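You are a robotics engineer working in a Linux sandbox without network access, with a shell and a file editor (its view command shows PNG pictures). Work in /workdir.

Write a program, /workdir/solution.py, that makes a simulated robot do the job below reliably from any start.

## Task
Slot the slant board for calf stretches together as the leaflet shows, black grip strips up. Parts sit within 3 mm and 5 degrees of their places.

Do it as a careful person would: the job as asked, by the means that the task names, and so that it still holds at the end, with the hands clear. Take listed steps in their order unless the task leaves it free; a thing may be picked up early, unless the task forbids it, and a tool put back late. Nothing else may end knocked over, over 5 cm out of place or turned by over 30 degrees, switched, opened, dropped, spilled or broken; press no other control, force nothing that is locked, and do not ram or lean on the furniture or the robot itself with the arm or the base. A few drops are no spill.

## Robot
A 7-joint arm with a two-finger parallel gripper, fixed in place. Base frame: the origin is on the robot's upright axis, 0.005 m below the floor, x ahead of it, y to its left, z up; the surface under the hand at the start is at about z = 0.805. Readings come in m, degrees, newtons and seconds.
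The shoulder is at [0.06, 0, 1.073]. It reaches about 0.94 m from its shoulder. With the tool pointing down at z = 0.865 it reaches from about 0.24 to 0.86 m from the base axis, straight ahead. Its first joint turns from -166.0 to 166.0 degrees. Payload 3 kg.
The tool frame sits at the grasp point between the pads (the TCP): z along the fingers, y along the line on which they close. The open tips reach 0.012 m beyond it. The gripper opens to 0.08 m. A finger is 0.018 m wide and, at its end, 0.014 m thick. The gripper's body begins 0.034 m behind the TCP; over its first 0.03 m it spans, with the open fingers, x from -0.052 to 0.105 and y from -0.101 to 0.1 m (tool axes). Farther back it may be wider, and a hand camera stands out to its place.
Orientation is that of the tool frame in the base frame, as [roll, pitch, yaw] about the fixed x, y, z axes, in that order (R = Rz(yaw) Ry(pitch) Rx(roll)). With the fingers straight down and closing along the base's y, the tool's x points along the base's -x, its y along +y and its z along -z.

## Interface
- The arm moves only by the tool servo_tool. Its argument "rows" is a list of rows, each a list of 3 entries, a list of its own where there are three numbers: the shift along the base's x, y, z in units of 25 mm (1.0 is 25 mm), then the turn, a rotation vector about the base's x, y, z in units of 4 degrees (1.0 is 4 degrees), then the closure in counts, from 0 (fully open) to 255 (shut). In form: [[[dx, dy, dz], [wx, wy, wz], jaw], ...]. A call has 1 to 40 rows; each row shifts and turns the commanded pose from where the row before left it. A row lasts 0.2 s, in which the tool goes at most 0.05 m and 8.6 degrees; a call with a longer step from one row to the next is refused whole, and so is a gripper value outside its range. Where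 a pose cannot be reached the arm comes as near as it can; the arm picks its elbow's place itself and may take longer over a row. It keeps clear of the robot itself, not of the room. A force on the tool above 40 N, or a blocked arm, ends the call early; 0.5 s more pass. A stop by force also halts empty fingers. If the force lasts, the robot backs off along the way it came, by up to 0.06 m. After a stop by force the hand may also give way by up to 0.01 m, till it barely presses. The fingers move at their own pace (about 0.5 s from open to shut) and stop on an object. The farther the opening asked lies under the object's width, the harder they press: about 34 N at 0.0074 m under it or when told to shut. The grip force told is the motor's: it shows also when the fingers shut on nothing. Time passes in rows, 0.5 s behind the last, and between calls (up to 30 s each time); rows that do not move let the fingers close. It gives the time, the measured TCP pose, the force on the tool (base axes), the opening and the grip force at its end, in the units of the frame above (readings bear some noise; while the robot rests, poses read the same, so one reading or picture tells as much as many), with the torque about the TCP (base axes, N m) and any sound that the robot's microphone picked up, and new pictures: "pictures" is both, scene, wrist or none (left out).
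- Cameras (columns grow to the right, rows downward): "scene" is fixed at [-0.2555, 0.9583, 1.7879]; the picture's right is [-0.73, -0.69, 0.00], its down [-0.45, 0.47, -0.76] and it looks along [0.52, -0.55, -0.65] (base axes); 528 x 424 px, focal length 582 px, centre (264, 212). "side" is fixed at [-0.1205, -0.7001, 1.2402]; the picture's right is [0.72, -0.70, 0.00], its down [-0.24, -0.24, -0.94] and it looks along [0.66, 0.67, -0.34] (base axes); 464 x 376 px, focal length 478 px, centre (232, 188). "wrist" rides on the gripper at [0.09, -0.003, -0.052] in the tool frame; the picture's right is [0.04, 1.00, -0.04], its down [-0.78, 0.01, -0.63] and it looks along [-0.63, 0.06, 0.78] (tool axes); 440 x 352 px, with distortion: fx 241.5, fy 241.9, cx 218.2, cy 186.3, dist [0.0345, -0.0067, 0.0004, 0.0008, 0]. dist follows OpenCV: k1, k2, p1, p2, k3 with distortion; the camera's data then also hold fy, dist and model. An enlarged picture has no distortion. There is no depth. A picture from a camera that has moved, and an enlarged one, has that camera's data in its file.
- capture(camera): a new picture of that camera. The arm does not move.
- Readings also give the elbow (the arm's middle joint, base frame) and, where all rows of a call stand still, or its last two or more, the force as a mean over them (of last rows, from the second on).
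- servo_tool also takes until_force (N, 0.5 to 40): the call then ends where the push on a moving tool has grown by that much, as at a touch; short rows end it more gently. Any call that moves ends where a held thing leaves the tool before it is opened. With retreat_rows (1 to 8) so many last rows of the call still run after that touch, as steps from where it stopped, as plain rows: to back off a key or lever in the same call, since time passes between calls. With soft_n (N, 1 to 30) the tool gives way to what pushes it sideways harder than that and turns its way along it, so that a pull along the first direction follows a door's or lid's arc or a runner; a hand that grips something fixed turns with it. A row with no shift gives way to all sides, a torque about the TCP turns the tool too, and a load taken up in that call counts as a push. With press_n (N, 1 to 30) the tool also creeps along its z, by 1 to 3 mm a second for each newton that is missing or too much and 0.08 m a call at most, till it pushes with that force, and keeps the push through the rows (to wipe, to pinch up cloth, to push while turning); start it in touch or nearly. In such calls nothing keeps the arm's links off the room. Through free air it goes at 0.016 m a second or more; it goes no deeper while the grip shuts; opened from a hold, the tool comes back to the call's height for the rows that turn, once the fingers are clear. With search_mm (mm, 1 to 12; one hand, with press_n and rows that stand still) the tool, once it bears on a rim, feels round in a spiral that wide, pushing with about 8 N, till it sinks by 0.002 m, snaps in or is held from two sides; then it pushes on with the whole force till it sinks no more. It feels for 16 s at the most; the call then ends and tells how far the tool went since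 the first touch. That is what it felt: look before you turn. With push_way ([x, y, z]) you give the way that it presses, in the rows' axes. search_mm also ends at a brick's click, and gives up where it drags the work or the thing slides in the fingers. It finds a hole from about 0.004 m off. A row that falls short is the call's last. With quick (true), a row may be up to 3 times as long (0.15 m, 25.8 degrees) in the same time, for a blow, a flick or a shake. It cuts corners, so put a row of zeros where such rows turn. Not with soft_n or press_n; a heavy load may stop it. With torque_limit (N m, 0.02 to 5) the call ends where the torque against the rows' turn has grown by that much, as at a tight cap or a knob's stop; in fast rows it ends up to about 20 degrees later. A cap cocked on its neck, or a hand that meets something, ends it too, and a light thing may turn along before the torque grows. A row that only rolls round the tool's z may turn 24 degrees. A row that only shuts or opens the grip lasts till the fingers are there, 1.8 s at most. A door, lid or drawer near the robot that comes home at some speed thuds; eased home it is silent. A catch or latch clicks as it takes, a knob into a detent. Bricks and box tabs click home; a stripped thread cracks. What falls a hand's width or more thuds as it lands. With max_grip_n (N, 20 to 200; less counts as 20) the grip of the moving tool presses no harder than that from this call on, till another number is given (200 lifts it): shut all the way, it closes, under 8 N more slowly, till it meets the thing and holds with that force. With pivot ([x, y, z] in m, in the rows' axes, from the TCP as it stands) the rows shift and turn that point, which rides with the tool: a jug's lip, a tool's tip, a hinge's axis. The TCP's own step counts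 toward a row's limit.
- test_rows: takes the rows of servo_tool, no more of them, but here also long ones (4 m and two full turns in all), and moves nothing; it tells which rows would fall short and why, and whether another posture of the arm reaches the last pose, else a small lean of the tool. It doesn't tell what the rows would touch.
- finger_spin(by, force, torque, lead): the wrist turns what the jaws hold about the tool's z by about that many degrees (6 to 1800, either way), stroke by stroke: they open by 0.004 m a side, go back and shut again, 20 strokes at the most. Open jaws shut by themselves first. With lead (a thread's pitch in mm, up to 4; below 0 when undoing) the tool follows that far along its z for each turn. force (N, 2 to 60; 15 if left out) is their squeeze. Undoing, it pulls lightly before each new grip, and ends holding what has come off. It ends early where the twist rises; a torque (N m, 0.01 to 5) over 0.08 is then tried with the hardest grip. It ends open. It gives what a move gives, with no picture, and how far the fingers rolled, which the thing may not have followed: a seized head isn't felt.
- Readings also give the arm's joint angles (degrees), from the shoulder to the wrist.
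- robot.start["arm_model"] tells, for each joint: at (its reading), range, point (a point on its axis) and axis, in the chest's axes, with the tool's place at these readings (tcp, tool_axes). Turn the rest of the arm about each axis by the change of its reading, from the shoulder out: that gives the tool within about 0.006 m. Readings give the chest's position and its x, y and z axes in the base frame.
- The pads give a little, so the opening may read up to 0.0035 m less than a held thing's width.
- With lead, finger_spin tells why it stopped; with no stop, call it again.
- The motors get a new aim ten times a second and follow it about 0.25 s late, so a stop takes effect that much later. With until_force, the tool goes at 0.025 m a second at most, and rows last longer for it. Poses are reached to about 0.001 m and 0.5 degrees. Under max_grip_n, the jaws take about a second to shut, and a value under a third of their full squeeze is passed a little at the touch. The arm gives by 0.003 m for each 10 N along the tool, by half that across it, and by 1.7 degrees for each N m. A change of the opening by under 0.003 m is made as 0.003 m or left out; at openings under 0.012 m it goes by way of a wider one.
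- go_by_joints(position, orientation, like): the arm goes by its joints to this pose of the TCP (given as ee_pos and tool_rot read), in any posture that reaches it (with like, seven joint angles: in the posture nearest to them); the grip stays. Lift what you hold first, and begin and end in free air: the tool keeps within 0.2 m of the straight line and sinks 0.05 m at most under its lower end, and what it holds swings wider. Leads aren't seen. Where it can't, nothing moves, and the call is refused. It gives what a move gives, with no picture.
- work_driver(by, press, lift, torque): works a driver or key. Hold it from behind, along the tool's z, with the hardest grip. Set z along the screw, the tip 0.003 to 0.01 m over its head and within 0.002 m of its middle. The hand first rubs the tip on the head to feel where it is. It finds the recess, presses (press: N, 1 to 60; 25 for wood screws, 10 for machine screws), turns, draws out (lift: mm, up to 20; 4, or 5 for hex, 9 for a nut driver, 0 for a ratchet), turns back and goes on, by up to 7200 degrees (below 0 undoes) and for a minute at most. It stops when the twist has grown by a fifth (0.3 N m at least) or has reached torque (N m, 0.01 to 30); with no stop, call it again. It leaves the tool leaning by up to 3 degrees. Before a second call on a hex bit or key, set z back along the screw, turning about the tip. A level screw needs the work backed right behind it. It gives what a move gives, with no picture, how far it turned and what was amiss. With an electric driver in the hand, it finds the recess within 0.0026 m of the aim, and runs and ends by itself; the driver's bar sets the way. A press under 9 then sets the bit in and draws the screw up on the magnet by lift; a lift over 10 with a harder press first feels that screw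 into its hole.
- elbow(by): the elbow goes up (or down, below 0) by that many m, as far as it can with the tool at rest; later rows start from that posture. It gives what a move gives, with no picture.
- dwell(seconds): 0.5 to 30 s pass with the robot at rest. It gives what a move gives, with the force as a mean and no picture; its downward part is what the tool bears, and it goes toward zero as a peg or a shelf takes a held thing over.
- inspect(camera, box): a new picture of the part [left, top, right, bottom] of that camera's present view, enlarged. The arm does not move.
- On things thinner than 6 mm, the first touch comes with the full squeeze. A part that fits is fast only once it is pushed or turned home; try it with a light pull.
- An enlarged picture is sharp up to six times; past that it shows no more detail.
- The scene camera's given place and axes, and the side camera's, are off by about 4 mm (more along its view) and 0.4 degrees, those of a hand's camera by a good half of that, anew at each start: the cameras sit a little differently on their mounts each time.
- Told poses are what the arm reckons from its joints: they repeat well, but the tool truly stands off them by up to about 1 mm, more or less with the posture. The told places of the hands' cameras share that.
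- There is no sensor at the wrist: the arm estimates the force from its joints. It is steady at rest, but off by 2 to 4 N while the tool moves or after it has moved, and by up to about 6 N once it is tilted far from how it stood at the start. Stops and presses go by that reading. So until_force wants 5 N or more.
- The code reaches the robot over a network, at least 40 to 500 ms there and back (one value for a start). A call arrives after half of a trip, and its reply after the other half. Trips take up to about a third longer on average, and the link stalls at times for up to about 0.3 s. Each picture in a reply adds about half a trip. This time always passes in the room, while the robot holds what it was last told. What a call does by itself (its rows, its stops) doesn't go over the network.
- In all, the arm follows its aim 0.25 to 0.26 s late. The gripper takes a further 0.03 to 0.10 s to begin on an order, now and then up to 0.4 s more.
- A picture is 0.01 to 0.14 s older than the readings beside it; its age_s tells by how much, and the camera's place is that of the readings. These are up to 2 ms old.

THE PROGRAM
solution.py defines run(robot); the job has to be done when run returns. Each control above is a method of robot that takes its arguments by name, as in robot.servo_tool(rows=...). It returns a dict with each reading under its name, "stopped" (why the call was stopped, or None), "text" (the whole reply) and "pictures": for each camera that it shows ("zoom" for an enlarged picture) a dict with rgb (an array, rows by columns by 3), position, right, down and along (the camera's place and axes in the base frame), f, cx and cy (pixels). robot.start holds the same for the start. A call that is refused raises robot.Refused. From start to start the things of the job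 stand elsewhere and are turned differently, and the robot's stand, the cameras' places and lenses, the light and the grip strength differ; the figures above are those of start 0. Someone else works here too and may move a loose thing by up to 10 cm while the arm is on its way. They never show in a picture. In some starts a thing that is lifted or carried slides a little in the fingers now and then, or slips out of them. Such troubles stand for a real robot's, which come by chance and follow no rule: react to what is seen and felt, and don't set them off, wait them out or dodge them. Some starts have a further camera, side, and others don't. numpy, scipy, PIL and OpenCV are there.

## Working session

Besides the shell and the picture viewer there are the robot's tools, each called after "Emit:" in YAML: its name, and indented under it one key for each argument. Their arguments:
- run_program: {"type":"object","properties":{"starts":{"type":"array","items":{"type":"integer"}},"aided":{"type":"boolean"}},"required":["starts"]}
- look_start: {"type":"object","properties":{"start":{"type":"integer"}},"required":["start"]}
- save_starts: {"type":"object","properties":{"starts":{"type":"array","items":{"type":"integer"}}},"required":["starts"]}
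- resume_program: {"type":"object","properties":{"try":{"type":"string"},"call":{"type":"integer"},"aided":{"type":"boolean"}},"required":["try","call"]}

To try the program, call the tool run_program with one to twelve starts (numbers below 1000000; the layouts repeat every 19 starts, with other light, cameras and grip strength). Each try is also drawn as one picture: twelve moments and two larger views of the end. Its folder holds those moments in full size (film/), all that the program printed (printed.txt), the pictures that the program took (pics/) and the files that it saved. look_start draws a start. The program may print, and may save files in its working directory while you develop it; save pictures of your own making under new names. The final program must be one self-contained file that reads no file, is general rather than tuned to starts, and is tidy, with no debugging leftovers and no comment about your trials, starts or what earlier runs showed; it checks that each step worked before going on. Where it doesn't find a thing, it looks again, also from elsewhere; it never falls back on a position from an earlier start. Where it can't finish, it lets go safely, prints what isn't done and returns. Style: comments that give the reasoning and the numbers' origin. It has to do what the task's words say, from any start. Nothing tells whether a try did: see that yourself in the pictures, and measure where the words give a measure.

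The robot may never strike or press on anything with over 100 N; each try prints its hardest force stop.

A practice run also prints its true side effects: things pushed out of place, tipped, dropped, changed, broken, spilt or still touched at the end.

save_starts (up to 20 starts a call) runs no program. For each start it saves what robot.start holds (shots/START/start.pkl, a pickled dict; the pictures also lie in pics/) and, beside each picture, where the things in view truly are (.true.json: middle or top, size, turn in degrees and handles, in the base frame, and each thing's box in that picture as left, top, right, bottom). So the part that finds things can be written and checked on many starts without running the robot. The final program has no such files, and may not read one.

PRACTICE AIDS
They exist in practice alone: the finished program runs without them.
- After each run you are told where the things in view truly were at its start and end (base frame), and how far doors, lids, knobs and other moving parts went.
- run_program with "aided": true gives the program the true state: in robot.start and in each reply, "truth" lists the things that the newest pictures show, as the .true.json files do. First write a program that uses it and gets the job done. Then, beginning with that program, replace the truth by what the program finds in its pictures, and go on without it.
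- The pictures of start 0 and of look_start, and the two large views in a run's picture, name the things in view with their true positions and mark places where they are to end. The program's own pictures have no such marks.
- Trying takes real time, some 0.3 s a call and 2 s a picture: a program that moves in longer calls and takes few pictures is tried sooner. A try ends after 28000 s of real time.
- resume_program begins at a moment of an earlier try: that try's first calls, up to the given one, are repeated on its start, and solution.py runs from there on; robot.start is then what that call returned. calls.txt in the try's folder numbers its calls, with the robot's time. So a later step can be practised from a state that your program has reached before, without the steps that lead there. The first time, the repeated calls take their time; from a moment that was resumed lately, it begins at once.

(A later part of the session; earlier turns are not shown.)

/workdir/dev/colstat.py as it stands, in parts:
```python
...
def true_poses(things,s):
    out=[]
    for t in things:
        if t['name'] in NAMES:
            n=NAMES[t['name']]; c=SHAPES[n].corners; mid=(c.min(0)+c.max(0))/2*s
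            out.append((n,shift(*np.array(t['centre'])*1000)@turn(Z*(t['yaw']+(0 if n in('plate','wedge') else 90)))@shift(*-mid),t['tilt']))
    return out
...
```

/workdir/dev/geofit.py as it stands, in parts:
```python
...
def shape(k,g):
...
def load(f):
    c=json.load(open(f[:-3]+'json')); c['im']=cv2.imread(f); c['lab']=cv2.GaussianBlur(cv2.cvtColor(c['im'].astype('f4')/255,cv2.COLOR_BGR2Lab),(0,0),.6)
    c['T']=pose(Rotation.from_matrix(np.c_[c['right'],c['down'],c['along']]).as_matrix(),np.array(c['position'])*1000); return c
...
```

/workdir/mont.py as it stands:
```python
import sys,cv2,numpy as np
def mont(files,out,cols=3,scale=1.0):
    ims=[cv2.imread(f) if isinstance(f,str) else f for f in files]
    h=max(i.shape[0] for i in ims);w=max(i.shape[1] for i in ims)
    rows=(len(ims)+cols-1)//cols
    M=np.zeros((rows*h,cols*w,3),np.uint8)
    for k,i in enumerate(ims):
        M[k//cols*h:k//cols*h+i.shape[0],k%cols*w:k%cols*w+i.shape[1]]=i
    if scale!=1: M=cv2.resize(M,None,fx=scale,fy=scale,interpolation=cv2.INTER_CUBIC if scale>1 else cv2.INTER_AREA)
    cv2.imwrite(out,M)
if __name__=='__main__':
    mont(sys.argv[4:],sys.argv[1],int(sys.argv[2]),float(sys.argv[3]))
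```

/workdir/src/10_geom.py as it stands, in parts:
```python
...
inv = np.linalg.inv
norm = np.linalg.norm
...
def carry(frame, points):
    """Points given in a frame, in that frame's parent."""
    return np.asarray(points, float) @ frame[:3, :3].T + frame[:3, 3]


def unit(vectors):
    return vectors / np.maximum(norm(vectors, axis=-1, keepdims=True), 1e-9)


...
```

```bash
cd /workdir && cat src/50_job.py dev/hooks.py dev/show.py dev/replay.py
```

```text
class Job:
    def __init__(self, robot):
        self.arm = Arm(robot)
        self.plate = self.held = None
        self.built, self.loose = [], []
        # A first guess, good to about 15 mm: the desk is 270 mm below the shoulder.
        self.table, self.scale = self.arm.shoulder[2] - 270, 1.0

    def others(self, part=None):
        parts = [self.plate, self.held] + self.built + self.loose
        return [other for other in parts if other is not None and other is not part]

    def go(self, goal):
        """Cross over to a pose, with the hand and what it holds above all parts."""
        arm = self.arm
        hang = TIP
        if self.held:
            hang = max(tool[2, 3] - self.held.corners(tool)[:, 2].min() for tool in (arm.aim, goal))
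        arm.travel(goal, self.table + 205 + hang)

    # ---- finding the parts ---------------------------------------------------------

    def pictures_of(self, points, distance):
        """Look straight down at each point in turn, from the nearer end of the list."""
        arm, views = self.arm, []
        if norm(points[0] - arm.pose[:3, 3]) > norm(points[-1] - arm.pose[:3, 3]):
            points = points[::-1]
        for point in points:
            self.go(arm.viewpoint(point, distance, bearing(point - arm.shoulder), 20))
            views.append(arm.look(point + box([-220, 220], [-220, 220], [0])))
        return views

    def find_plate(self):
        arm = self.arm
        arc = [carry(shift(*arm.shoulder[:2]) @ turn(azimuth * Z), [500, 0, self.table])
               for azimuth in range(-20, 81, 25)]
        views = self.pictures_of(arc, 520)
        arm.camera.grey = np.median([view.rgb.mean() for view in views])
        tiles = [tile for tile in work_area(self.table) if norm(tile - arm.shoulder) < 800]
        plates = []
        for scale in (1.0, 0.94, 1.06):
            plates += find_parts(views, "plate", scale, self.table, 1, [], tiles=tiles)
            if plates and plates[-1].score > SURE:
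                break
        self.plate = max(plates, key=lambda p: p.score)
        dbg('plates', [(round(p.score, 2), p.pose[:3, 3].round(), p.scale) for p in plates])

    def calibrate(self):
        """Views of the plate from all round give its pose, the kit's scale and the error in
        the camera's told pose; a touch ties the camera's height to the fingertips."""
        arm, plate = self.arm, self.plate
        azimuth = bearing(plate.pose[:3, 3] - arm.shoulder)
        views = []
        for x, distance, hand, pitch in ((0, 400, 0, 30), (0, 330, -80, 10), (-70, 190, 0, 15),
                                         (70, 190, 0, 15), (0, 330, 0, -10), (0, 260, 90, 15),
                                         (0, 330, 170, 0)):
            goal = arm.viewpoint(carry(plate.pose, x * X), distance, azimuth + hand, pitch)
            arm.travel(goal, self.table + 205 if distance > 200 else 0)
            views.append(arm.look(plate.corners()))
        slack = [10, 10, 15, 0.1, 0.1, 3]
        fit([plate], views, slack, reaches=(8, 5), scale_slack=0.05)
        fit([plate], views, slack, reaches=(5, 3, 2, 1, 0.6), scale_slack=0.05,
            camera_slack=[2.5, 2.5, 5, 0.3, 0.3, 0.3])
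        dbg('plate', judge(plate, views), untwist(plate.pose), plate.scale * 100, untwist(arm.camera.error))
        touch = shift(*carry(plate.pose, [15, 0, TIP])) @ self.facing(plate.pose @ turn(90 * Z))
        arm.jaw = arm.counts(0)
        self.go(shift(z=15) @ touch)
        arm.move(shift(z=-8) @ touch, 10, until_force=6)
        arm.nudge(-2 * Z)
        late = touch[2, 3] - arm.pose[2, 3]
        dbg('touch', late, arm.force)
        arm.nudge(40 * Z, 100)
        arm.jaw = arm.counts(FULLY_OPEN)
        arm.camera.error = shift(*(late * arm.mount[2, :3])) @ arm.camera.error
        fit([plate], views, slack, reaches=(1.5, 1, 0.6), scale_slack=0.05,
            camera_slack=[2, 1e-3, 1e-3, 0.3, 0.3, 0.3])
        dbg('plate', judge(plate, views), untwist(plate.pose), plate.scale * 100, untwist(arm.camera.error))
        self.scale = plate.scale
        self.table = plate.pose[2, 3] - PLATE[2] * plate.scale

    def facing(self, frame):
        """Tool axes, fingers down, with the camera on the robot's side along the frame's x."""
        way = frame[:3, 0] * np.sign(frame[:3, 0] @ (frame[:3, 3] - self.arm.shoulder))
        return tool_axes(bearing(way))

    def survey(self, wanted):
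        """Find the loose parts, which lie on the desk on both sides of the plate and behind it."""
        desk = shift(*self.plate.pose[:2, 3], self.table) @ self.facing(
            self.plate.pose @ turn(90 * Z)) @ DOWN
        spots = [(30, -540), (30, -380), (20, -220), (190, -90), (190, 0), (190, 90), (0, 240),
                 (0, 390), (0, 540)]
        views = self.pictures_of(carry(desk, [(x, y, 30) for x, y in spots]), 470)
        tiles = carry(desk, box([-120, 60, 240], np.arange(-630, 631, 180), [30]))
        self.loose = []
        for name in ("tall rib", "heel bar", "low rib", "slat", "wedge"):
            if name in wanted:
                self.loose += find_parts(views, name, self.scale, self.table, wanted.count(name),
                                         self.others(), tiles=tiles)
        for p in self.loose: dbg('found', p.name, p.score, p.middle(), bearing(p.pose[:3, 0]), lean(p.pose))

    def examine(self, part):
        """Two close looks at a loose part make its pose exact."""
        arm = self.arm
        heading = bearing(-self.choose_grip(part, 8)[0][:3, 0])
        views = []
        for side in (-1, 1):
            top = carry(part.pose, grip_base(part)[:3, 3])
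            goal = arm.viewpoint(top, 260 if part.name == "wedge" else 230, heading, 15)
            self.go(arm.leant_in(goal @ shift(y=55 * side), top))
            views.append(arm.look(part.corners()))
        before = part.pose
        fit([part], views, rest_slack(part), self.others(part))
        part.score = judge(part, views, self.others(part))
        dbg('examine', part.name, part.score, untwist(inv(before) @ part.pose), [v.id for v in views])

    # ---- picking up ----------------------------------------------------------------

    def choose_grip(self, part, depth):
        """The best tool pose and opening for taking the part from above."""
        arm, base = self.arm, part.pose @ grip_base(part)
        solids = [planes for other in self.others(part) for planes in other.solids()]
        options = []
        towards = np.sign(base[:3, 1] @ (base[:3, 3] - arm.shoulder))
        for flip, slide, pitch, roll in itertools.product(
                (0, 180), (0, -12, 12, -24, 24), (0, 10, -10, 20), (0, 2, 4, 6, 8, 11, 14)):
            tool = (base @ shift(slide, 0, TIP - depth) @ turn(towards * roll * X) @ turn(flip * Z)
                    @ turn(180 * X) @ turn(pitch * Y))
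            hand = arm.polar(tool)[3]
            if arm.spare_reach(tool) > 4 and -118 < hand < 195:
                cost = abs(slide) / 12 + abs(pitch) / 10 + roll / 2
                if part.name == "wedge":
                    cost += 3 * (flip != 0)
                else:
                    cost += abs(hand - 20) / 100
                options += [(cost + loss, tool, grip_width(part) + 2 * room)
                            for loss, room in ((0, 8), (0.2, 5), (0.6, 3), (1.5, 1.8))]
        for _, tool, opening in sorted(options, key=lambda option: option[0]):
            points = carry(tool, hand_points(opening, arm.mount[0, 3]))
            if depth_in(points, solids).max() < -1.2:
                return tool, opening
        raise Trouble(f"the hand can't get at the {part.name}")

    def pick(self, part, depth):
        arm = self.arm
        self.examine(part)
        tool, opening = self.choose_grip(part, depth)
        dbg('grip', untwist(inv(part.pose @ grip_base(part) @ turn(180 * X)) @ tool), opening, arm.spare_reach(tool), arm.polar(tool))
        arm.jaw = arm.counts(opening)
        self.go(arm.drawn_in(tool @ shift(z=-depth - 20), 2))
        before = part.pose
        view = arm.look(part.corners())
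        fit([part], [view], [1, 1, 0.3, 0.2, 0.2, 1], self.others(part), reaches=(2.5, 1.5, 1, 0.6))
        dbg('hover', judge(part, [view], self.others(part)), untwist(inv(before) @ part.pose), view.id)
        tool = part.pose @ inv(before) @ tool
        arm.move(tool @ shift(z=-depth - 5), 60)
        if arm.move(tool, 25, until_force=9):
            raise Trouble(f"the fingers met something at the {part.name}")
        arm.set_jaws(0)
        self.loose.remove(part)
        held = untwist(inv(turn(180 * X) @ turn(180 * Z * (tool[:3, 0] @ part.pose[:3, 0] < 0))))
        self.held = part.at(self.between_pads(inv(arm.pose) @ part.pose, part), held=True)
        self.check_hold()
        arm.move(arm.drawn_in(shift(z=30) @ arm.aim, 2), 60)
        self.check_hold()

    @staticmethod
    def between_pads(frame, part):
        """The nearest pose in the tool's frame that has the part's faces flat on the pads."""
        across = frame[:3, 1] * np.sign(frame[1, 1])
        frame = turn(np.degrees(np.cross(across, Y))) @ frame
        return shift(y=-frame[1, 3]) @ frame

    def check_hold(self):
        """Measure how the part sits in the fingers."""
        arm, held = self.arm, self.held
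        if abs(arm.opening - grip_width(held) + 1.5) > 3:
            raise Trouble(f"the {held.name} is not in the fingers")
        view = arm.look(carry(arm.pose, box([5, 88], [-20, 20], [-8])))
        before = held.pose
        fit([held], [view], [3, 1, 3, 0.5, 2, 0.5], reaches=(3, 2, 1, 0.6, 0.4))
        held.score = judge(held, [view])
        dbg('hold', held.score, untwist(inv(before @ grip_base(held)) @ held.pose @ grip_base(held)), 'abs', (held.pose @ grip_base(held))[:3, 3], np.degrees(held.pose[1, [0, 2]]), view.id)

    # ---- putting together ----------------------------------------------------------

    def measure_build(self, views, parts):
        """Update the poses of the plate and of the given parts on it."""
        before = self.plate.pose
        fit([self.plate], views, [5, 5, 1, 0.1, 0.1, 2], self.others(self.plate))
        for part in self.built:
            part.pose = self.plate.pose @ inv(before) @ part.pose
        dbg('build', judge(self.plate, views, self.others()), untwist(inv(before) @ self.plate.pose), [v.id for v in views])
        if parts:
            fit(parts, views, [1, 1, 0.7, 0.5, 0.3, 1], self.others(), reaches=(2, 1.2, 0.8, 0.6))
        for part in parts:
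            part.score = judge(part, views, self.others())
            dbg('  ', part.name, part.score, untwist(inv(self.plate.pose @ part.place) @ part.pose))

    def seat(self, name, place):
        """Where the part has to go, by the parts that carry it, and its mating points."""
        goal, scale = self.plate.pose @ place, self.scale
        if name in RIBS:
            return goal, box([-RIBS[name][1], RIBS[name][1]], [0], [-TAB]) * scale
        if name == "wedge":
            mates = np.array([(x, 0, z) for x, z in WEDGE_NOTCHES]) * scale
            carriers = [part for part in self.built if part.name in RIBS]
        else:
            mates = box([-GAUGE, GAUGE], [0], [-BARS[name][2]]) * scale
            carriers = [part for part in self.built if part.name == "wedge"]
        ideal, actual = carry(goal, mates), []
        for point in ideal:
            carrier = max(carriers, key=lambda part: depth_in(point, part.solids()))
            actual.append(carry(carrier.pose @ inv(self.plate.pose @ carrier.place), point))
        swing = wrap(bearing(actual[1] - actual[0]) - bearing(ideal[1] - ideal[0]))
        dbg('seat', (np.array(actual) - ideal) @ goal[:3, :3], swing)
        return shift(*np.mean(actual, 0)) @ turn(swing * Z) @ shift(*-ideal.mean(0)) @ goal, mates

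    def work_in(self, way):
        """With the part pressed lightly on a rim, circle until it drops in."""
        arm = self.arm
        side = unit(np.cross(way, arm.aim[:3, 0]))
        for radius in (1.2, 2.0, 2.8, 3.6):
            dbg('lag', arm.lag(way), arm.force)
            if arm.lag(way) < 1.3:
                return True
            centre = arm.aim
            arm.send([shift(*carry(turn(angle * way), radius * side)) @ centre
                      for angle in range(0, 361, 30)] + [centre])
        return arm.lag(way) < 1.3

    def place(self, place):
        arm, held, scale = self.arm, self.held, self.scale
        name = held.name
        place = min(twins(name, place), key=lambda frame: abs(
            arm.polar(self.plate.pose @ frame @ inv(held.pose))[3] - 20))
        carriers = [p for p in self.built if (p.name in RIBS if name == "wedge" else name in BARS and p.name == "wedge")]
        goal, mates = self.seat(name, place)
        above = {"wedge": 105, "tall rib": 40, "low rib": 75}.get(name, 60)
        views = []
        for side in (-1, 1):
            frame = shift(z=above) @ goal @ shift(y=40 * side) @ inv(held.pose)
            self.go(frame) if side < 0 else arm.move(frame)
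            views.append(arm.look(self.plate.corners()))
        self.check_hold()
        self.measure_build(views, carriers)
        goal, mates = self.seat(name, place)
        up = goal[:3, 2]
        tilt, stop = 0.0, 0.0
        if name == "slat":
            depth = TIP - held.pose[2, 3]
            tilt, stop = entry_tilt(self.built[-1].name, scale, depth)
            dbg('entry', depth, tilt, stop)
        middle = carry(goal, mates).mean(0)
        leaning = shift(*middle) @ turn(tilt * self.plate.pose[:3, 1]) @ shift(*-middle) @ goal
        gates = np.array({"wedge": [83, 44, 22], "tall rib": [TAB], "low rib": [TAB]}.get(name, [PEG_LENGTH])) * scale

        def tool(height):
            return shift(*(height * up)) @ leaning @ inv(held.pose)

        def height():
            return (carry(arm.pose @ held.pose, mates).mean(0) - middle) @ up

        arm.move(tool(gates[0] + 25))
        arm.move(tool(gates[0] + 8), 60)
        self.check_hold()
        for gate in gates:
            clear = gate + 1.5 + HOLE_RADIUS * np.sin(np.radians(tilt))
            arm.move(tool(clear), 20, until_force=10)
            arm.settle(tool(clear), carry(held.pose, mates), up, 0.3 if gate == gates[0] else 0.5)
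            dbg('settled', (carry(arm.pose @ held.pose, mates) - carry(goal, mates)) @ goal[:3, :3])
            arm.nudge(-(clear - max(gate - 3, stop - 1)) * up, 12)
            if name != "slat" and not self.work_in(-up):
                raise Trouble(f"the {name} does not go in")
            dbg('gate', gate, height())
        for _ in range(4):
            if height() < stop + 2.5:
                break
            arm.nudge(-(height() - stop - 1) * up, 15, until_force=10)
            if height() > stop + 2.5:
                arm.nudge(-3 * up, 12)
                self.work_in(-up)
        arm.nudge(-(height() - stop - arm.lag(-up) + (0.5 if name == "slat" else 3)) * up, 10)
        dbg('home', height(), stop, arm.force)
        arm.nudge(max(arm.lag(-up) - 0.5, 0) * up, 10)
        part = held.at(arm.pose @ held.pose)
        arm.set_jaws(grip_width(held) + (3 if name == "slat" else 10))
        self.held = None
        arm.move(arm.aim @ shift(z=-45), 50)
        part.place = place
        self.built.append(part)
        if name == "slat":
            view = arm.look(part.corners()); dbg('released', view.id)
            part.pose = goal
            press = goal @ shift(z=TIP) @ turn(180 * X) @ turn(180 * Z * (arm.pose[:3, 0] @ goal[:3, 0] < 0))
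            arm.jaw = arm.counts(0)
            arm.move(press @ shift(z=-30), 60)
            arm.move(press @ shift(z=2), 20, until_force=12)
            dbg('pressed', untwist(inv(press) @ arm.pose))
            arm.move(press @ shift(z=-45), 80)
        arm.jaw = arm.counts(FULLY_OPEN)
        top = carry(part.pose, grip_base(part)[:3, 3])
        views = []
        heading = bearing(-arm.pose[:3, 0])
        for side in (-1, 1):
            self.go(arm.viewpoint(top, 230, heading, 15) @ shift(y=55 * side))
            views.append(arm.look(self.plate.corners()))
        self.measure_build(views, [part])


def run(robot):
    job = Job(robot)
    job.find_plate()
    job.calibrate()
    near = -np.sign(job.plate.pose[:3, 1] @ (job.plate.pose[:3, 3] - job.arm.shoulder))
    steps = leaflet(job.scale, near)
    job.survey([name for name, _ in steps])
    try:
        for name, place in steps:
            dbg('=====', name)
            part = min((p for p in job.loose if p.name == name), key=lambda p: norm(p.middle() - job.plate.middle()))
            job.pick(part, 25 if name not in BARS else 16 if name == "heel bar" else 6.5 if job.built[-1].name == "heel bar" else 9)
            job.place(place)
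    except Trouble as trouble:
        print(trouble); dbg(trouble)

# ---- development hooks ----
import pickle, time, traceback
_LOG = []; _T0 = time.time(); _views = []; _ov = {}; _f = open('trace.txt', 'w')
def dbg(*a):
    print(*[np.round(x, 2) if isinstance(x, (np.ndarray, float, np.floating)) else x for x in a], file=_f, flush=True)
np.set_printoptions(suppress=True, linewidth=200)
class _Spy:
    def __init__(s, r): s.r = r; s.start = r.start; s.Refused = r.Refused; s.n = 0; s.truth = {}
    def __getattr__(s, k):
        def f(**a):
            s.n += 1
            r = getattr(s.r, k)(**a)
            if 'truth' in r and k == 'inspect': _LOG.append((s.n, r['truth']))
            if 'ee_pos' in r:
                extra = [l for l in r['text'].split('\n') if l.split(':')[0] not in ('time_s','ee_pos','tool_rot','wrist_force','wrist_torque','gripper_width','finger_force','joint angles','elbow','chest position','chest axes')]
                dbg('   #%d t%.0f' % (s.n, r['time_s']), len(a.get('rows', [])), {q: v for q, v in a.items() if q not in ('rows', 'push_way')} or '', np.array(r['ee_pos']) * 1000, 'F', r['wrist_force'], 'w', round(r['gripper_width'] * 1000, 1), r['finger_force'], 'q', np.array(r['joint angles']).astype(int), *extra)
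            return r
        return f
_look = Arm.look
def look(self, *a, **k):
    v = _look(self, *a, **k); v.id = self.robot.n; _views.append((v.id, v.tool, self.opening)); return v
Arm.look = look
_judge = judge
def judge(part, views, others=(), *a, **k):
    sc = _judge(part, views, others, *a, **k)
    for v in views:
        pts = v.edge_points(part, others)[0]
        _ov.setdefault(getattr(v, 'id', 0), []).append((part.name, part.held, part.pose, part.scale, sc, v.project(carry(part.stretched(v.tool), pts)).astype('f2')))
    return sc
_run = run
def run(robot):
    spy = _Spy(robot)
    try: _run(spy)
    except Exception: dbg(traceback.format_exc()); raise
    finally:
        dbg('real', time.time() - _T0, 'cpu', time.process_time())
        pickle.dump(dict(truth=_LOG, views=_views, ov=_ov, cam=[(c.error, c.grey) for c in _cams]), open('log.pkl', 'wb'))
_cams = []; _ci = Camera.__init__
def _cinit(self): _ci(self); _cams.append(self)
Camera.__init__ = _cinit
import sys,pickle,cv2,numpy as np,glob
sys.path.insert(0,'/workdir')
from mont import mont
d=glob.glob(f'/workdir/runs/{sys.argv[1]}')[0]; L=pickle.load(open(d+'/log.pkl','rb')); cols=int(sys.argv[2]); k=float(sys.argv[3]); ims=[]; F=sorted(glob.glob(d+'/pics/*_zoom.png'),key=lambda f:int(f.split('/')[-1].split('_')[0]))
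for a in sys.argv[4:]:
    n=abs(int(a)); im=cv2.imread(F[[v[0] for v in L['views']].index(n)]); im=(255*(im/255.)**.8).astype('u1'); im=cv2.resize(im,None,fx=k,fy=k,interpolation=cv2.INTER_CUBIC if k>1 else cv2.INTER_AREA)
    for name,held,P,s,sc,px in L['ov'].get(int(a),[]):
        for p in px.astype('f4'): cv2.circle(im,tuple(np.round(((p+.5)*k-.5)*8).astype(int)),5,(0,255,0) if sc>.5 else (0,0,255),-1,cv2.LINE_AA,3)
    cv2.putText(im,str(n),(3,14),0,.5,(0,255,255)); ims.append(im)
mont(ims,'/workdir/pics/a.png',cols)
from tfind import *
def load_run(d,cam=None):
    L=pickle.load(open(d+'/log.pkl','rb')); F=sorted(glob.glob(d+'/pics/*_zoom.png'),key=lambda f:int(f.split('/')[-1].split('_')[0]))
    cam=cam or Camera(); cam.grey=L['cam'][0][1]; cam.error=L['cam'][0][0]
    class D(dict):
        def __missing__(s,n):
            k=ids.index(n); f=F[k]; c=json.load(open(f[:-3]+'json')); c['rgb']=cv2.imread(f)[...,::-1]; s[n]=View(c,cam,*L['views'][k][1:3]); s[n].id=n; return s[n]
    ids=[v[0] for v in L['views']]
    return L,D(),ids,cam
def overlay(v,parts,others=(),k=1.5):
    im=cv2.resize((255*(v.rgb[...,::-1]/255)**.8).astype('u1'),None,fx=k,fy=k,interpolation=cv2.INTER_CUBIC)
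    for p in parts:
        for q in v.project(carry(p.stretched(v.tool),v.edge_points(p,list(parts)+list(others))[0])): cv2.circle(im,tuple(np.round(((q+.5)*k-.5)*8).astype(int)),5,(0,255,0),-1,cv2.LINE_AA,3)
    return im
np.set_printoptions(suppress=True,linewidth=200,precision=2)
```

```bash
cd /workdir && sed -n '/===== wedge/,$p' runs/008_start0/trace.txt | cut -c1-210 | head -70; python3 dev/show.py 008_start0 3 1.0 147 151 153 158 161 155
```

```text
===== wedge
   #142 t277 20  [ 674.7  166.7 1087. ] F [-1.6, 0.1, 0.7] w 80.1 0.0 q [12 14 -1 98 16 67 86] joints allow a turn about the tool's z of: [30.0, -300.0]
   #144 t280 6  [ 783.8  183.  1086.8] F [-2.4, -1.3, 0.8] w 80.1 0.1 q [10 39  0 60 15 80 89] joints allow a turn about the tool's z of: [30.0, -310.0]
examine wedge 0.86 [-0.64 -0.3   0.27 -0.34  0.08 -0.01] [143, 145]
grip [-0.  0. 13.  0.  0.  0.] 28.63 123.44 [ 16.26 690.34 895.65 -98.16  19.67  -2.98   0.  ]
   #146 t283 8  [725.7 178.5 937.7] F [-2.0, -0.4, 1.3] w 28.3 0.0 q [ 9 32  1 93 23 55 78] joints allow a turn about the tool's z of: [40.0, -330.0]
hover 0.0 [-0.26  0.15  0.18  0.01 -0.04 -0.01] 147
   #148 t284 2  [724.5 183.5 924.1] F [-1.5, -1.9, 2.5] w 28.3 0.1 q [ 9 33  1 94 24 53 78] joints allow a turn about the tool's z of: [50.0, -330.0]
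   #149 t286 7 {'until_force': 9} [722.9 193.5 895.8] F [-0.8, -1.4, 1.5] w 28.3 0.0 q [10 35  2 94 24 50 78] joints allow a turn about the tool's z of: [50.0, -330.0]
   #150 t288 2  [722.9 193.3 896. ] F [-0.6, -1.3, 1.8] w 12.6 33.4 q [10 35  2 94 24 50 78] mean force: [-0.66, -1.41, 1.72] joints allow a turn about the tool's z of: [50.0, -330.0]
hold 0.0 [ 0.78 -0.05 -0.15 -0.05  0.14  0.  ] abs [  0.66   0.05 -12.74] [ 0.01 -0.04] 151
   #152 t290 3  [723.4 193.1 925.4] F [-1.4, -0.4, -2.7] w 12.6 34.3 q [10 33  1 93 24 53 79] joints allow a turn about the tool's z of: [40.0, -330.0]
hold 0.0 [ 0.1   0.16 -0.29 -0.06 -0.05  0.01] abs [  0.76  -0.11 -12.45] [ 0.02 -0.11] 153
seat [[ 0.67  0.37 -0.67]
 [ 0.31  0.11  1.72]] -0.1
   #154 t299 39  [ 412.5   82.3 1013.4] F [-0.1, -1.4, -1.9] w 12.6 34.2 q [ 19 -26   2 154 -23  57 -66] joints allow a turn about the tool's z of: [220.0, -150.0]
   #156 t300 3  [ 489.9   98.3 1012.9] F [-0.6, -2.1, -2.2] w 12.6 34.3 q [ 18 -12   1 141 -24  55 -67] joints allow a turn about the tool's z of: [190.0, -140.0]
hold 0.0 [ 4.69  0.64  0.9  -0.13  0.38 -0.  ] abs [  5.45  -0.76 -13.32] [ 0.08 -0.23] 158
build 0.88 [-0.42 -0.55 -0.46  0.   -0.01  0.07] [155, 157]
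   tall rib 0.87 [ 0.18  0.12  2.17 -0.11 -0.19 -0.07]
   low rib 0.78 [ 1.06  0.9   1.13 -0.09 -0.67  0.14]
seat [[-0.79  0.78  0.45]
 [-0.28  0.03  1.98]] -0.3
   #159 t303 2  [ 449.8   94.6 1017.8] F [1.0, -0.9, -3.0] w 12.6 34.0 q [ 18 -19   2 148 -24  57 -66] joints allow a turn about the tool's z of: [250.0, -150.0]
   #160 t304 2  [ 448.9   95.4 1000.7] F [0.2, -0.6, -1.1] w 12.6 33.5 q [ 18 -17   2 149 -24  54 -65] joints allow a turn about the tool's z of: [250.0, -150.0]
hold 0.0 [ 2.9  -0.81 -0.56  0.23 -0.1  -0.  ] abs [  8.35   0.06 -12.72] [ 0.   -0.01] 161
   #162 t305 2 {'until_force': 10} [449.5  97.8 994.7] F [-0.2, -1.7, -0.4] w 12.6 34.0 q [ 18 -16   2 149 -24  54 -64] joints allow a turn about the tool's z of: [190.0, -150.0]
   #163 t306 1  [448.8  98.4 994.2] F [0.9, -1.6, -0.5] w 12.6 34.4 q [ 18 -16   2 149 -24  54 -64] joints allow a turn about the tool's z of: [190.0, -150.0]
   #164 t307 1  [449.5  98.9 994.2] F [0.0, -1.9, -1.5] w 12.6 34.3 q [ 18 -16   2 149 -24  54 -64] joints allow a turn about the tool's z of: [190.0, -150.0]
   #165 t308 1  [449.6  98.9 994.3] F [-0.1, -2.2, -2.1] w 12.6 34.2 q [ 18 -16   2 149 -24  54 -64] joints allow a turn about the tool's z of: [190.0, -150.0]
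   #166 t310 1  [448.9  98.  995. ] F [0.3, -0.4, -2.9] w 12.6 34.3 q [ 18 -17   2 149 -24  54 -64] joints allow a turn about the tool's z of: [190.0, -150.0]
   #167 t310 1  [448.9  98.3 994.6] F [1.4, -1.5, -1.4] w 12.6 33.4 q [ 18 -16   2 149 -24  54 -64] joints allow a turn about the tool's z of: [190.0, -150.0]
   #168 t312 1  [448.9  98.2 994.6] F [1.4, -1.6, -1.3] w 12.6 34.7 q [ 18 -16   2 149 -24  54 -64] joints allow a turn about the tool's z of: [190.0, -150.0]
   #169 t312 1  [448.2  98.9 994.7] F [1.1, -0.9, -3.6] w 12.6 34.3 q [ 18 -17   2 149 -24  53 -64] joints allow a turn about the tool's z of: [190.0, -150.0]
   #170 t313 1  [448.3  99.  994.4] F [0.9, -0.7, -1.7] w 12.6 34.3 q [ 18 -17   2 149 -24  53 -64] joints allow a turn about the tool's z of: [190.0, -150.0]
settled [[-0.35 -0.74 88.  ]
 [-0.57 -0.   89.39]]
   #171 t315 2  [448.5  99.1 990.7] F [-0.1, -1.3, 0.6] w 12.6 33.6 q [ 18 -16   3 149 -25  53 -64] joints allow a turn about the tool's z of: [190.0, -150.0]
lag 0.46 [-0.1 -1.3  0.6]
gate 87.37 85.0
   #172 t317 10 {'until_force': 10} [449.   98.6 954. ] F [-1.2, -1.7, 1.3] w 12.6 33.9 q [ 17 -12   2 151 -27  47 -61] joints allow a turn about the tool's z of: [180.0, -150.0]
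settled [[-0.12  0.06 48.1 ]
 [-0.18  0.25 48.5 ]]
   #173 t318 2  [449.1  99.8 951.6] F [-2.3, -1.7, 6.1] w 12.6 33.9 q [ 17 -11   3 151 -28  47 -60] joints allow a turn about the tool's z of: [180.0, -150.0]
lag 2.58 [-2.3 -1.7  6.1]
   #174 t322 14  [449.3  98.9 951.2] F [-2.4, -0.1, 4.8] w 12.6 34.3 q [ 17 -11   3 151 -28  47 -60] joints allow a turn about the tool's z of: [180.0, -150.0]
lag 2.18 [-2.4 -0.1  4.8]
   #175 t326 14  [449.1  99.1 950.3] F [-1.7, -1.5, 3.3] w 12.6 34.5 q [ 17 -11   3 151 -28  47 -60] joints allow a turn about the tool's z of: [180.0, -150.0]
lag 1.28 [-1.7 -1.5  3.3]
gate 46.32 44.6
   #176 t327 5 {'until_force': 10} [448.9 100.7 941.7] F [-1.3, 1.2, -1.5] w 12.6 34.2 q [ 17 -10   3 151 -28  46 -59] joints allow a turn about the tool's z of: [180.0, -150.0] stopped in row 5: the force on t
   #177 t328 1  [448.9 100.7 941.3] F [-5.5, 3.1, 14.7] w 12.6 34.5 q [ 17 -10   3 151 -28  46 -59] joints allow a turn about the tool's z of: [180.0, -150.0]
   #178 t329 1  [448.7 101.7 939.3] F [-9.9, 6.8, 27.1] w 12.6 34.1 q [ 17  -9   3 151 -29  45 -59] joints allow a turn about the tool's z of: [180.0, -150.0]
   #179 t330 1  [449.4  99.4 934.8] F [-9.3, 3.6, 30.0] w 12.6 33.6 q [ 17  -9   2 151 -28  44 -59] joints allow a turn about the tool's z of: [180.0, -150.0]
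   #180 t332 1  [449.4  99.2 934.6] F [-9.8, 5.9, 35.6] w 12.6 34.3 q [ 17  -9   2 152 -29  44 -59] joints allow a turn about the tool's z of: [180.0, -150.0]
   #181 t333 1  [449.7  97.3 931. ] F [-1.7, -1.4, 6.3] w 12.6 33.9 q [ 17  -8   2 152 -29  43 -59] joints allow a turn about the tool's z of: [180.0, -150.0]
   #182 t334 1  [449.8  97.3 931. ] F [-1.8, -1.3, 6.5] w 12.6 34.1 q [ 17  -8   2 151 -29  43 -59] joints allow a turn about the tool's z of: [180.0, -150.0]
   #183 t335 1  [449.4  97.4 930.9] F [-0.4, -4.1, 8.7] w 12.6 34.2 q [ 17  -9   2 152 -29  43 -59] joints allow a turn about the tool's z of: [180.0, -150.0]
   #184 t336 1  [449.2  97.5 930.8] F [0.1, -4.5, 9.3] w 12.6 34.1 q [ 17  -9   2 152 -29  43 -59] joints allow a turn about the tool's z of: [180.0, -150.0]
settled [[ 0.76  0.28 25.27]
 [ 0.81  0.39 24.92]]
   #185 t337 2  [448.7  98.5 930.1] F [-2.5, -4.1, 18.0] w 12.6 34.3 q [ 17  -8   3 152 -29  43 -58] joints allow a turn about the tool's z of: [180.0, -150.0]
lag 3.63 [-2.5 -4.1 18. ]
   #186 t341 14  [448.6  99.1 929.3] F [-0.7, -2.3, 15.9] w 12.6 33.5 q [ 17  -8   3 152 -29  43 -58] joints allow a turn about the tool's z of: [180.0, -150.0]
lag 2.83 [-0.7 -2.3 15.9]
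   #187 t344 14  [448.6  99.3 928.9] F [-0.9, -2.7, 16.4] w 12.6 33.6 q [ 17  -8   3 152 -29  43 -58] joints allow a turn about the tool's z of: [180.0, -150.0]
lag 2.43 [-0.9 -2.7 16.4]
   #188 t348 14  [448.7  99.7 928.6] F [-1.7, 0.0, 12.6] w 12.6 34.4 q [ 17  -8   3 152 -29  43 -58] joints allow a turn about the tool's z of: [180.0, -150.0]
lag 2.13 [-1.7  0.  12.6]
   #189 t352 14  [448.5  99.8 928.2] F [-2.9, 0.6, 12.2] w 12.6 33.7 q [ 16  -8   3 152 -29  43 -58] joints allow a turn about the tool's z of: [180.0, -150.0]
```

View /workdir/start0/pics/000_scene.png

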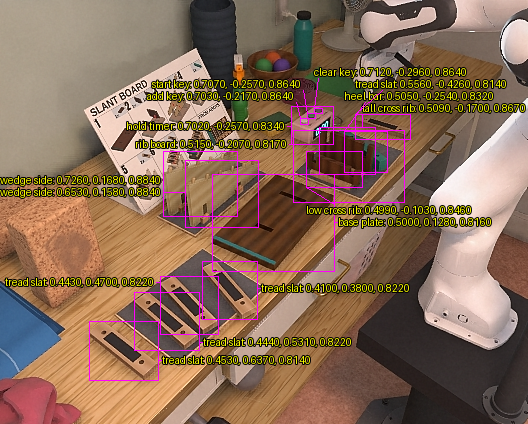

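View /workdir/pics/a.png

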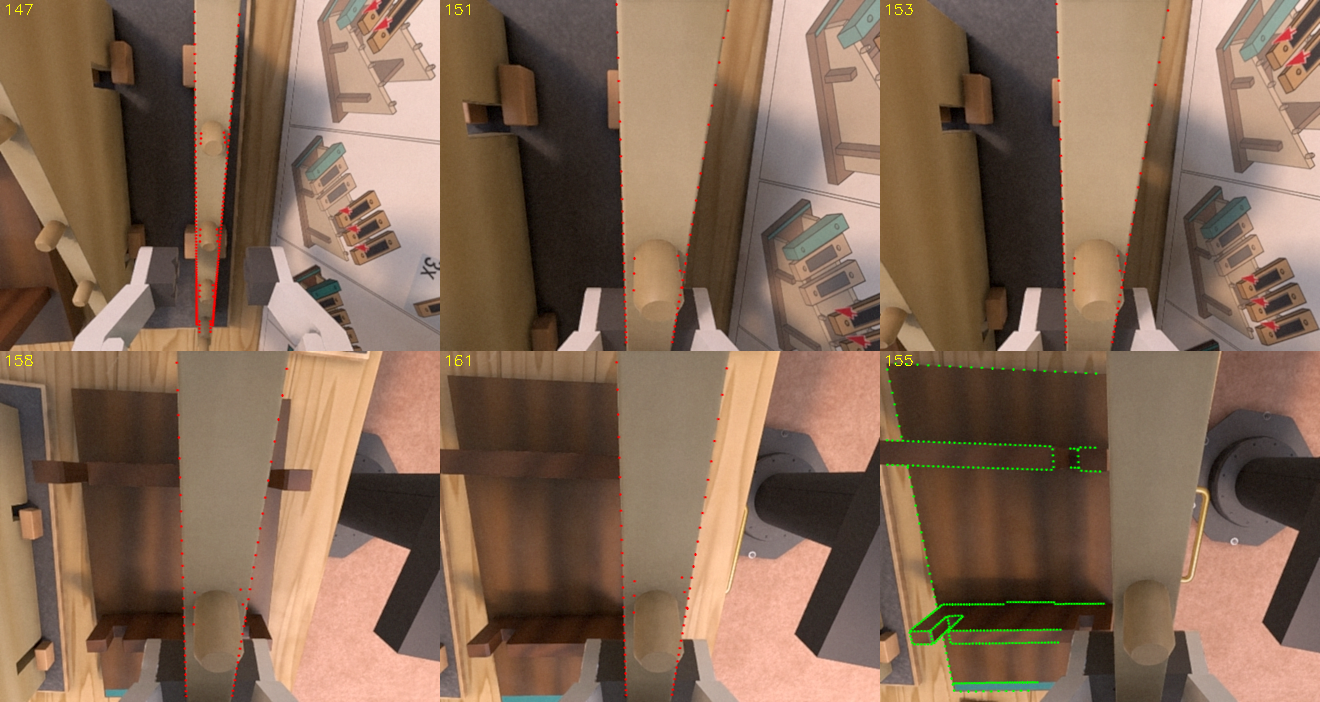

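```bash
cd /workdir && cat dev/common.py dev/colstat.py dev/tfind.py; grep -h "stopped" runs/008_start0/trace.txt | sed 's/.*stopped/stopped/' | head -3; cat > /tmp/a.py <<'E'
import sys; sys.path.insert(0,'/workdir/dev'); sys.path.insert(0,'/workdir')
from colstat import *
import pickle
for s in range(19):
    st=pickle.load(open(f'/workdir/shots/{s}/start.pkl','rb'))
    P=[p for n,p in true_poses(s) if n=='plate'][0]
    out=[]
    for c in ('scene','side'):
        if c in st['pictures']:
            q=st['pictures'][c]; e=carry(inv(P),1000*np.array(q['position']))
            out.append(f"{c} d{norm(e):.0f} dir{unit(e).round(2)} f{q['f']:.0f} {q['rgb'].shape[:2]} px/mm {6*q['f']/norm(e):.1f}")
    print(s,'shoulder',carry(inv(P),[60,0,1073]).round(),*out)
E
python3 /tmp/a.py
```

```text
import json,pickle,glob,sys,numpy as np
sys.path.insert(0,'/workdir')
from mont import mont
def truth(s):
    s%=19; th={}
    for f in glob.glob(f'/workdir/shots/{s}/pics/000_*.true.json'):
        for t in json.load(open(f))['things']: th[(t['name'],tuple(t['centre']))]=t
    return list(th.values())
from common import *
for f in ('10_geom','20_parts'): exec(open(f'/workdir/src/{f}.py').read())
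NAMES={'base plate':'plate','low cross rib':'low rib','tall cross rib':'tall rib','wedge side':'wedge','heel bar':'heel bar','tread slat':'slat'}
def true_poses(things,s):
    out=[]
    for t in things:
        if t['name'] in NAMES:
            n=NAMES[t['name']]; c=SHAPES[n].corners; mid=(c.min(0)+c.max(0))/2*s
            out.append((n,shift(*np.array(t['centre'])*1000)@turn(Z*(t['yaw']+(0 if n in('plate','wedge') else 90)))@shift(*-mid),t['tilt']))
    return out
def true_scale(st):
    a=b=0
    for t in truth(st):
        for n,d in (('base plate',(290,170)),('wedge side',(260,0)),('low cross rib',(0,154)),('heel bar',(0,160)),('rib board',(260,205)),('wedge board',(300,0))):
            if t['name']==n: a+=np.dot(d,t['size'][:2])*1000; b+=np.dot(d,d)
    return a/b
if __name__=='__main__':
  for st in range(12):
    s=true_scale(st); L=pickle.load(open(f'runs/006_start{st}/log.pkl','rb'))[:5]; acc={}; med=[]
    for a,r in L:
        c=r['pictures']['zoom']; T=inv(pose(np.c_[c['right'],c['down'],c['along']],c['position']*1000)); im=np.log(cv2.GaussianBlur(c['rgb'].astype('f4'),(0,0),.8)+8)
        med.append(int(c['rgb'].mean()))
        tool=pose(Rotation.from_euler('xyz',a['tool_rot'],degrees=True).as_matrix(),np.array(a['ee_pos'])*1000)
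        def samp(k,P):
            q=carry(T,P); u=(q[:,:2]/q[:,2:]*c['f']+[c['cx'],c['cy']]).astype(int); ok=(u>0).all(1)&(u<[440,350]).all(1)
            acc.setdefault(k,[]).extend(im[u[ok,1],u[ok,0]])
        samp('fin',carry(tool,[[9,56,-13],[9,-56,-13],[9,58,-17],[9,-58,-17]]))
        for n,F,tl in true_poses(truth(st),s):
            sh=SHAPES[n]
            for col in set(sh.colours):
                m=(sh.colours==col)&(sh.patches[:,5]>.5); samp(n[:2]+str(col),carry(F,sh.patches[m,:3]*s))
    o=''
    for k,v in acc.items():
        if k=='lo0' or not v: continue
        v=np.median(v,0); o+=' %s %3d %3d %3d |'%(k,np.exp(v.mean()),100*(v[0]-v[1]),100*(v[1]-v[2]))
    print(st,round(s,3),o,med)
from colstat import *
import time
for f in ('30_vision','35_find'): exec(open(f'/workdir/src/{f}.py').read())
def tool_of(a): return pose(Rotation.from_euler('xyz',a['tool_rot'],degrees=True).as_matrix(),np.array(a['ee_pos'])*1000)
def err(p,TP):
    best=None
    for n,F,tl in TP:
        if n==p.name:
            d=p.middle()-Part(n,F,p.scale).middle(); a=wrap(bearing(p.pose[:3,0])-bearing(F[:3,0]))
            if n not in('plate','wedge'): a=wrap(2*a)/2
            if best is None or norm(d)<best[0]: best=(norm(d),a)
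    return best
if __name__=='__main__':
  for st in map(int,sys.argv[1:]):
    s=true_scale(st); L=pickle.load(open(f'runs/006_start{st}/log.pkl','rb'))[:5]; cam=Camera()
    V=[View(r['pictures']['zoom'],cam,tool_of(a),80) for a,r in L]; cam.grey=np.median([v.rgb.mean() for v in V])
    TP=true_poses(truth(st),s); table=[F[2,3] for n,F,_ in TP if n=='plate'][0]-20*s; known=[]; t0=time.time(); o=''
    for n,k in (('plate',1),('tall rib',1),('heel bar',1),('low rib',1),('wedge',2),('slat',5)):
        P=find_parts(V,n,s,table,k+1,known); known+=P[:k]
        o+=' %s:'%n[:2]+' '.join('%d/%d%s'%(p.score*100,p.rough*100,'' if err(p,TP)[0]<6 and abs(err(p,TP)[1])<3 else '(X%d)'%err(p,TP)[0]) for p in P)
    print(st,o,'%.0fs'%(time.time()-t0),flush=True)
stopped in row 9: the force on the tool changed by as much as was asked; the commanded pose now lies on the row's line, as far along as the tool got
stopped in row 4: the force on the tool changed by as much as was asked; the commanded pose now lies on the row's line, as far along as the tool got
stopped in row 5: the force on the tool changed by as much as was asked; the commanded pose now lies on the row's line, as far along as the tool gotTraceback (most recent call last):
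  File "/tmp/a.py", line 6, in <module>
    P=[p for n,p in true_poses(s) if n=='plate'][0]
                    ~~~~~~~~~~^^^
TypeError: true_poses() missing 1 required positional argument: 's'
```

```bash
cd /workdir && sed -i "s/for n,p in true_poses(s)/for n,p,_ in true_poses(truth(s),1)/" /tmp/a.py && python3 /tmp/a.py; python3 -c "
import json;print(json.load(open('/workdir/shots/0/pics/000_scene.true.json'))['things'][3])"
```

```text
0 shoulder [  34. -457.  247.] scene d1478 dir[-0.66 -0.38  0.65] f582 (424, 528) px/mm 2.4 side d1115 dir[ 0.61 -0.7   0.37] f478 (376, 464) px/mm 2.6
1 shoulder [ 135. -473.  244.] scene d1192 dir[-0.43 -0.47  0.77] f414 (424, 528) px/mm 2.1 side d1873 dir[-0.57 -0.75  0.34] f516 (376, 464) px/mm 1.7
2 shoulder [  32. -547.  254.] scene d1162 dir[ 0.61 -0.22  0.76] f357 (424, 528) px/mm 1.8 side d1429 dir[ 0.71 -0.62  0.33] f516 (376, 464) px/mm 2.2
3 shoulder [ 235. -446.  259.] scene d1491 dir[-0.57 -0.55  0.61] f582 (424, 528) px/mm 2.3 side d1003 dir[0.83 0.01 0.55] f385 (376, 464) px/mm 2.3
4 shoulder [ 130. -543.  244.] scene d1182 dir[-0.51 -0.2   0.83] f383 (424, 528) px/mm 1.9 side d1094 dir[ 0.83 -0.36  0.44] f417 (376, 464) px/mm 2.3
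5 shoulder [ 158. -481.  259.] scene d1454 dir[ 0.61 -0.25  0.75] f518 (424, 528) px/mm 2.1 side d1086 dir[-0.83 -0.29  0.47] f441 (376, 464) px/mm 2.4
6 shoulder [ 108. -477.  255.] scene d1141 dir[ 0.57 -0.29  0.77] f363 (424, 528) px/mm 1.9 side d1098 dir[-0.86 -0.28  0.44] f481 (376, 464) px/mm 2.6
7 shoulder [  73. -382.  262.] scene d1159 dir[ 0.55 -0.2   0.81] f402 (424, 528) px/mm 2.1 side d1078 dir[ 0.81 -0.42  0.4 ] f441 (376, 464) px/mm 2.5
8 shoulder [  73. -434.  258.] scene d1071 dir[ 0.61 -0.38  0.7 ] f433 (424, 528) px/mm 2.4 side d1447 dir[-0.7  -0.61  0.37] f516 (376, 464) px/mm 2.1
9 shoulder [ -14. -473.  249.] scene d1149 dir[ 0.58 -0.    0.82] f350 (424, 528) px/mm 1.8 side d1075 dir[ 0.67 -0.59  0.44] f452 (376, 464) px/mm 2.5
10 shoulder [ -67. -528.  249.] scene d1509 dir[-0.67 -0.14  0.73] f535 (424, 528) px/mm 2.1 side d1114 dir[-0.72 -0.54  0.44] f428 (376, 464) px/mm 2.3
11 shoulder [-39. 431. 254.] scene d1130 dir[-0.62  0.4   0.68] f435 (424, 528) px/mm 2.3 side d1415 dir[-0.77  0.57  0.28] f516 (376, 464) px/mm 2.2
12 shoulder [ 229. -494.  253.] scene d1048 dir[-0.44 -0.6   0.67] f481 (424, 528) px/mm 2.8 side d1079 dir[ 0.85 -0.41  0.32] f448 (376, 464) px/mm 2.5
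13 shoulder [ -78. -553.  260.] scene d1528 dir[-0.66 -0.39  0.64] f582 (424, 528) px/mm 2.3 side d1101 dir[ 0.65 -0.66  0.37] f406 (376, 464) px/mm 2.2
14 shoulder [  84. -602.  250.] scene d1134 dir[-0.71 -0.19  0.68] f387 (424, 528) px/mm 2.1 side d1142 dir[ 0.68 -0.6   0.42] f366 (376, 464) px/mm 1.9
15 shoulder [ 106. -489.  253.] scene d1171 dir[ 0.64 -0.25  0.73] f371 (424, 528) px/mm 1.9 side d1076 dir[-0.65 -0.67  0.37] f417 (376, 464) px/mm 2.3
16 shoulder [  68. -409.  258.] scene d1152 dir[-0.66 -0.31  0.68] f431 (424, 528) px/mm 2.2 side d1124 dir[ 0.77 -0.45  0.45] f461 (376, 464) px/mm 2.5
17 shoulder [  37. -505.  249.] scene d1186 dir[ 0.45 -0.4   0.8 ] f398 (424, 528) px/mm 2.0 side d1099 dir[-0.82 -0.34  0.45] f483 (376, 464) px/mm 2.6
18 shoulder [ 109. -496.  250.] scene d1156 dir[ 0.54 -0.34  0.77] f472 (424, 528) px/mm 2.5 side d1111 dir[-0.67 -0.52  0.53] f412 (376, 464) px/mm 2.2
{'name': 'wedge side', 'centre': [0.653, 0.158, 0.884], 'size': [0.274, 0.013, 0.141], 'yaw': 98.0, 'tilt': 0, 'foot_top_z': [0.814, 0.955], 'box': [185, 160, 258, 227]}
```

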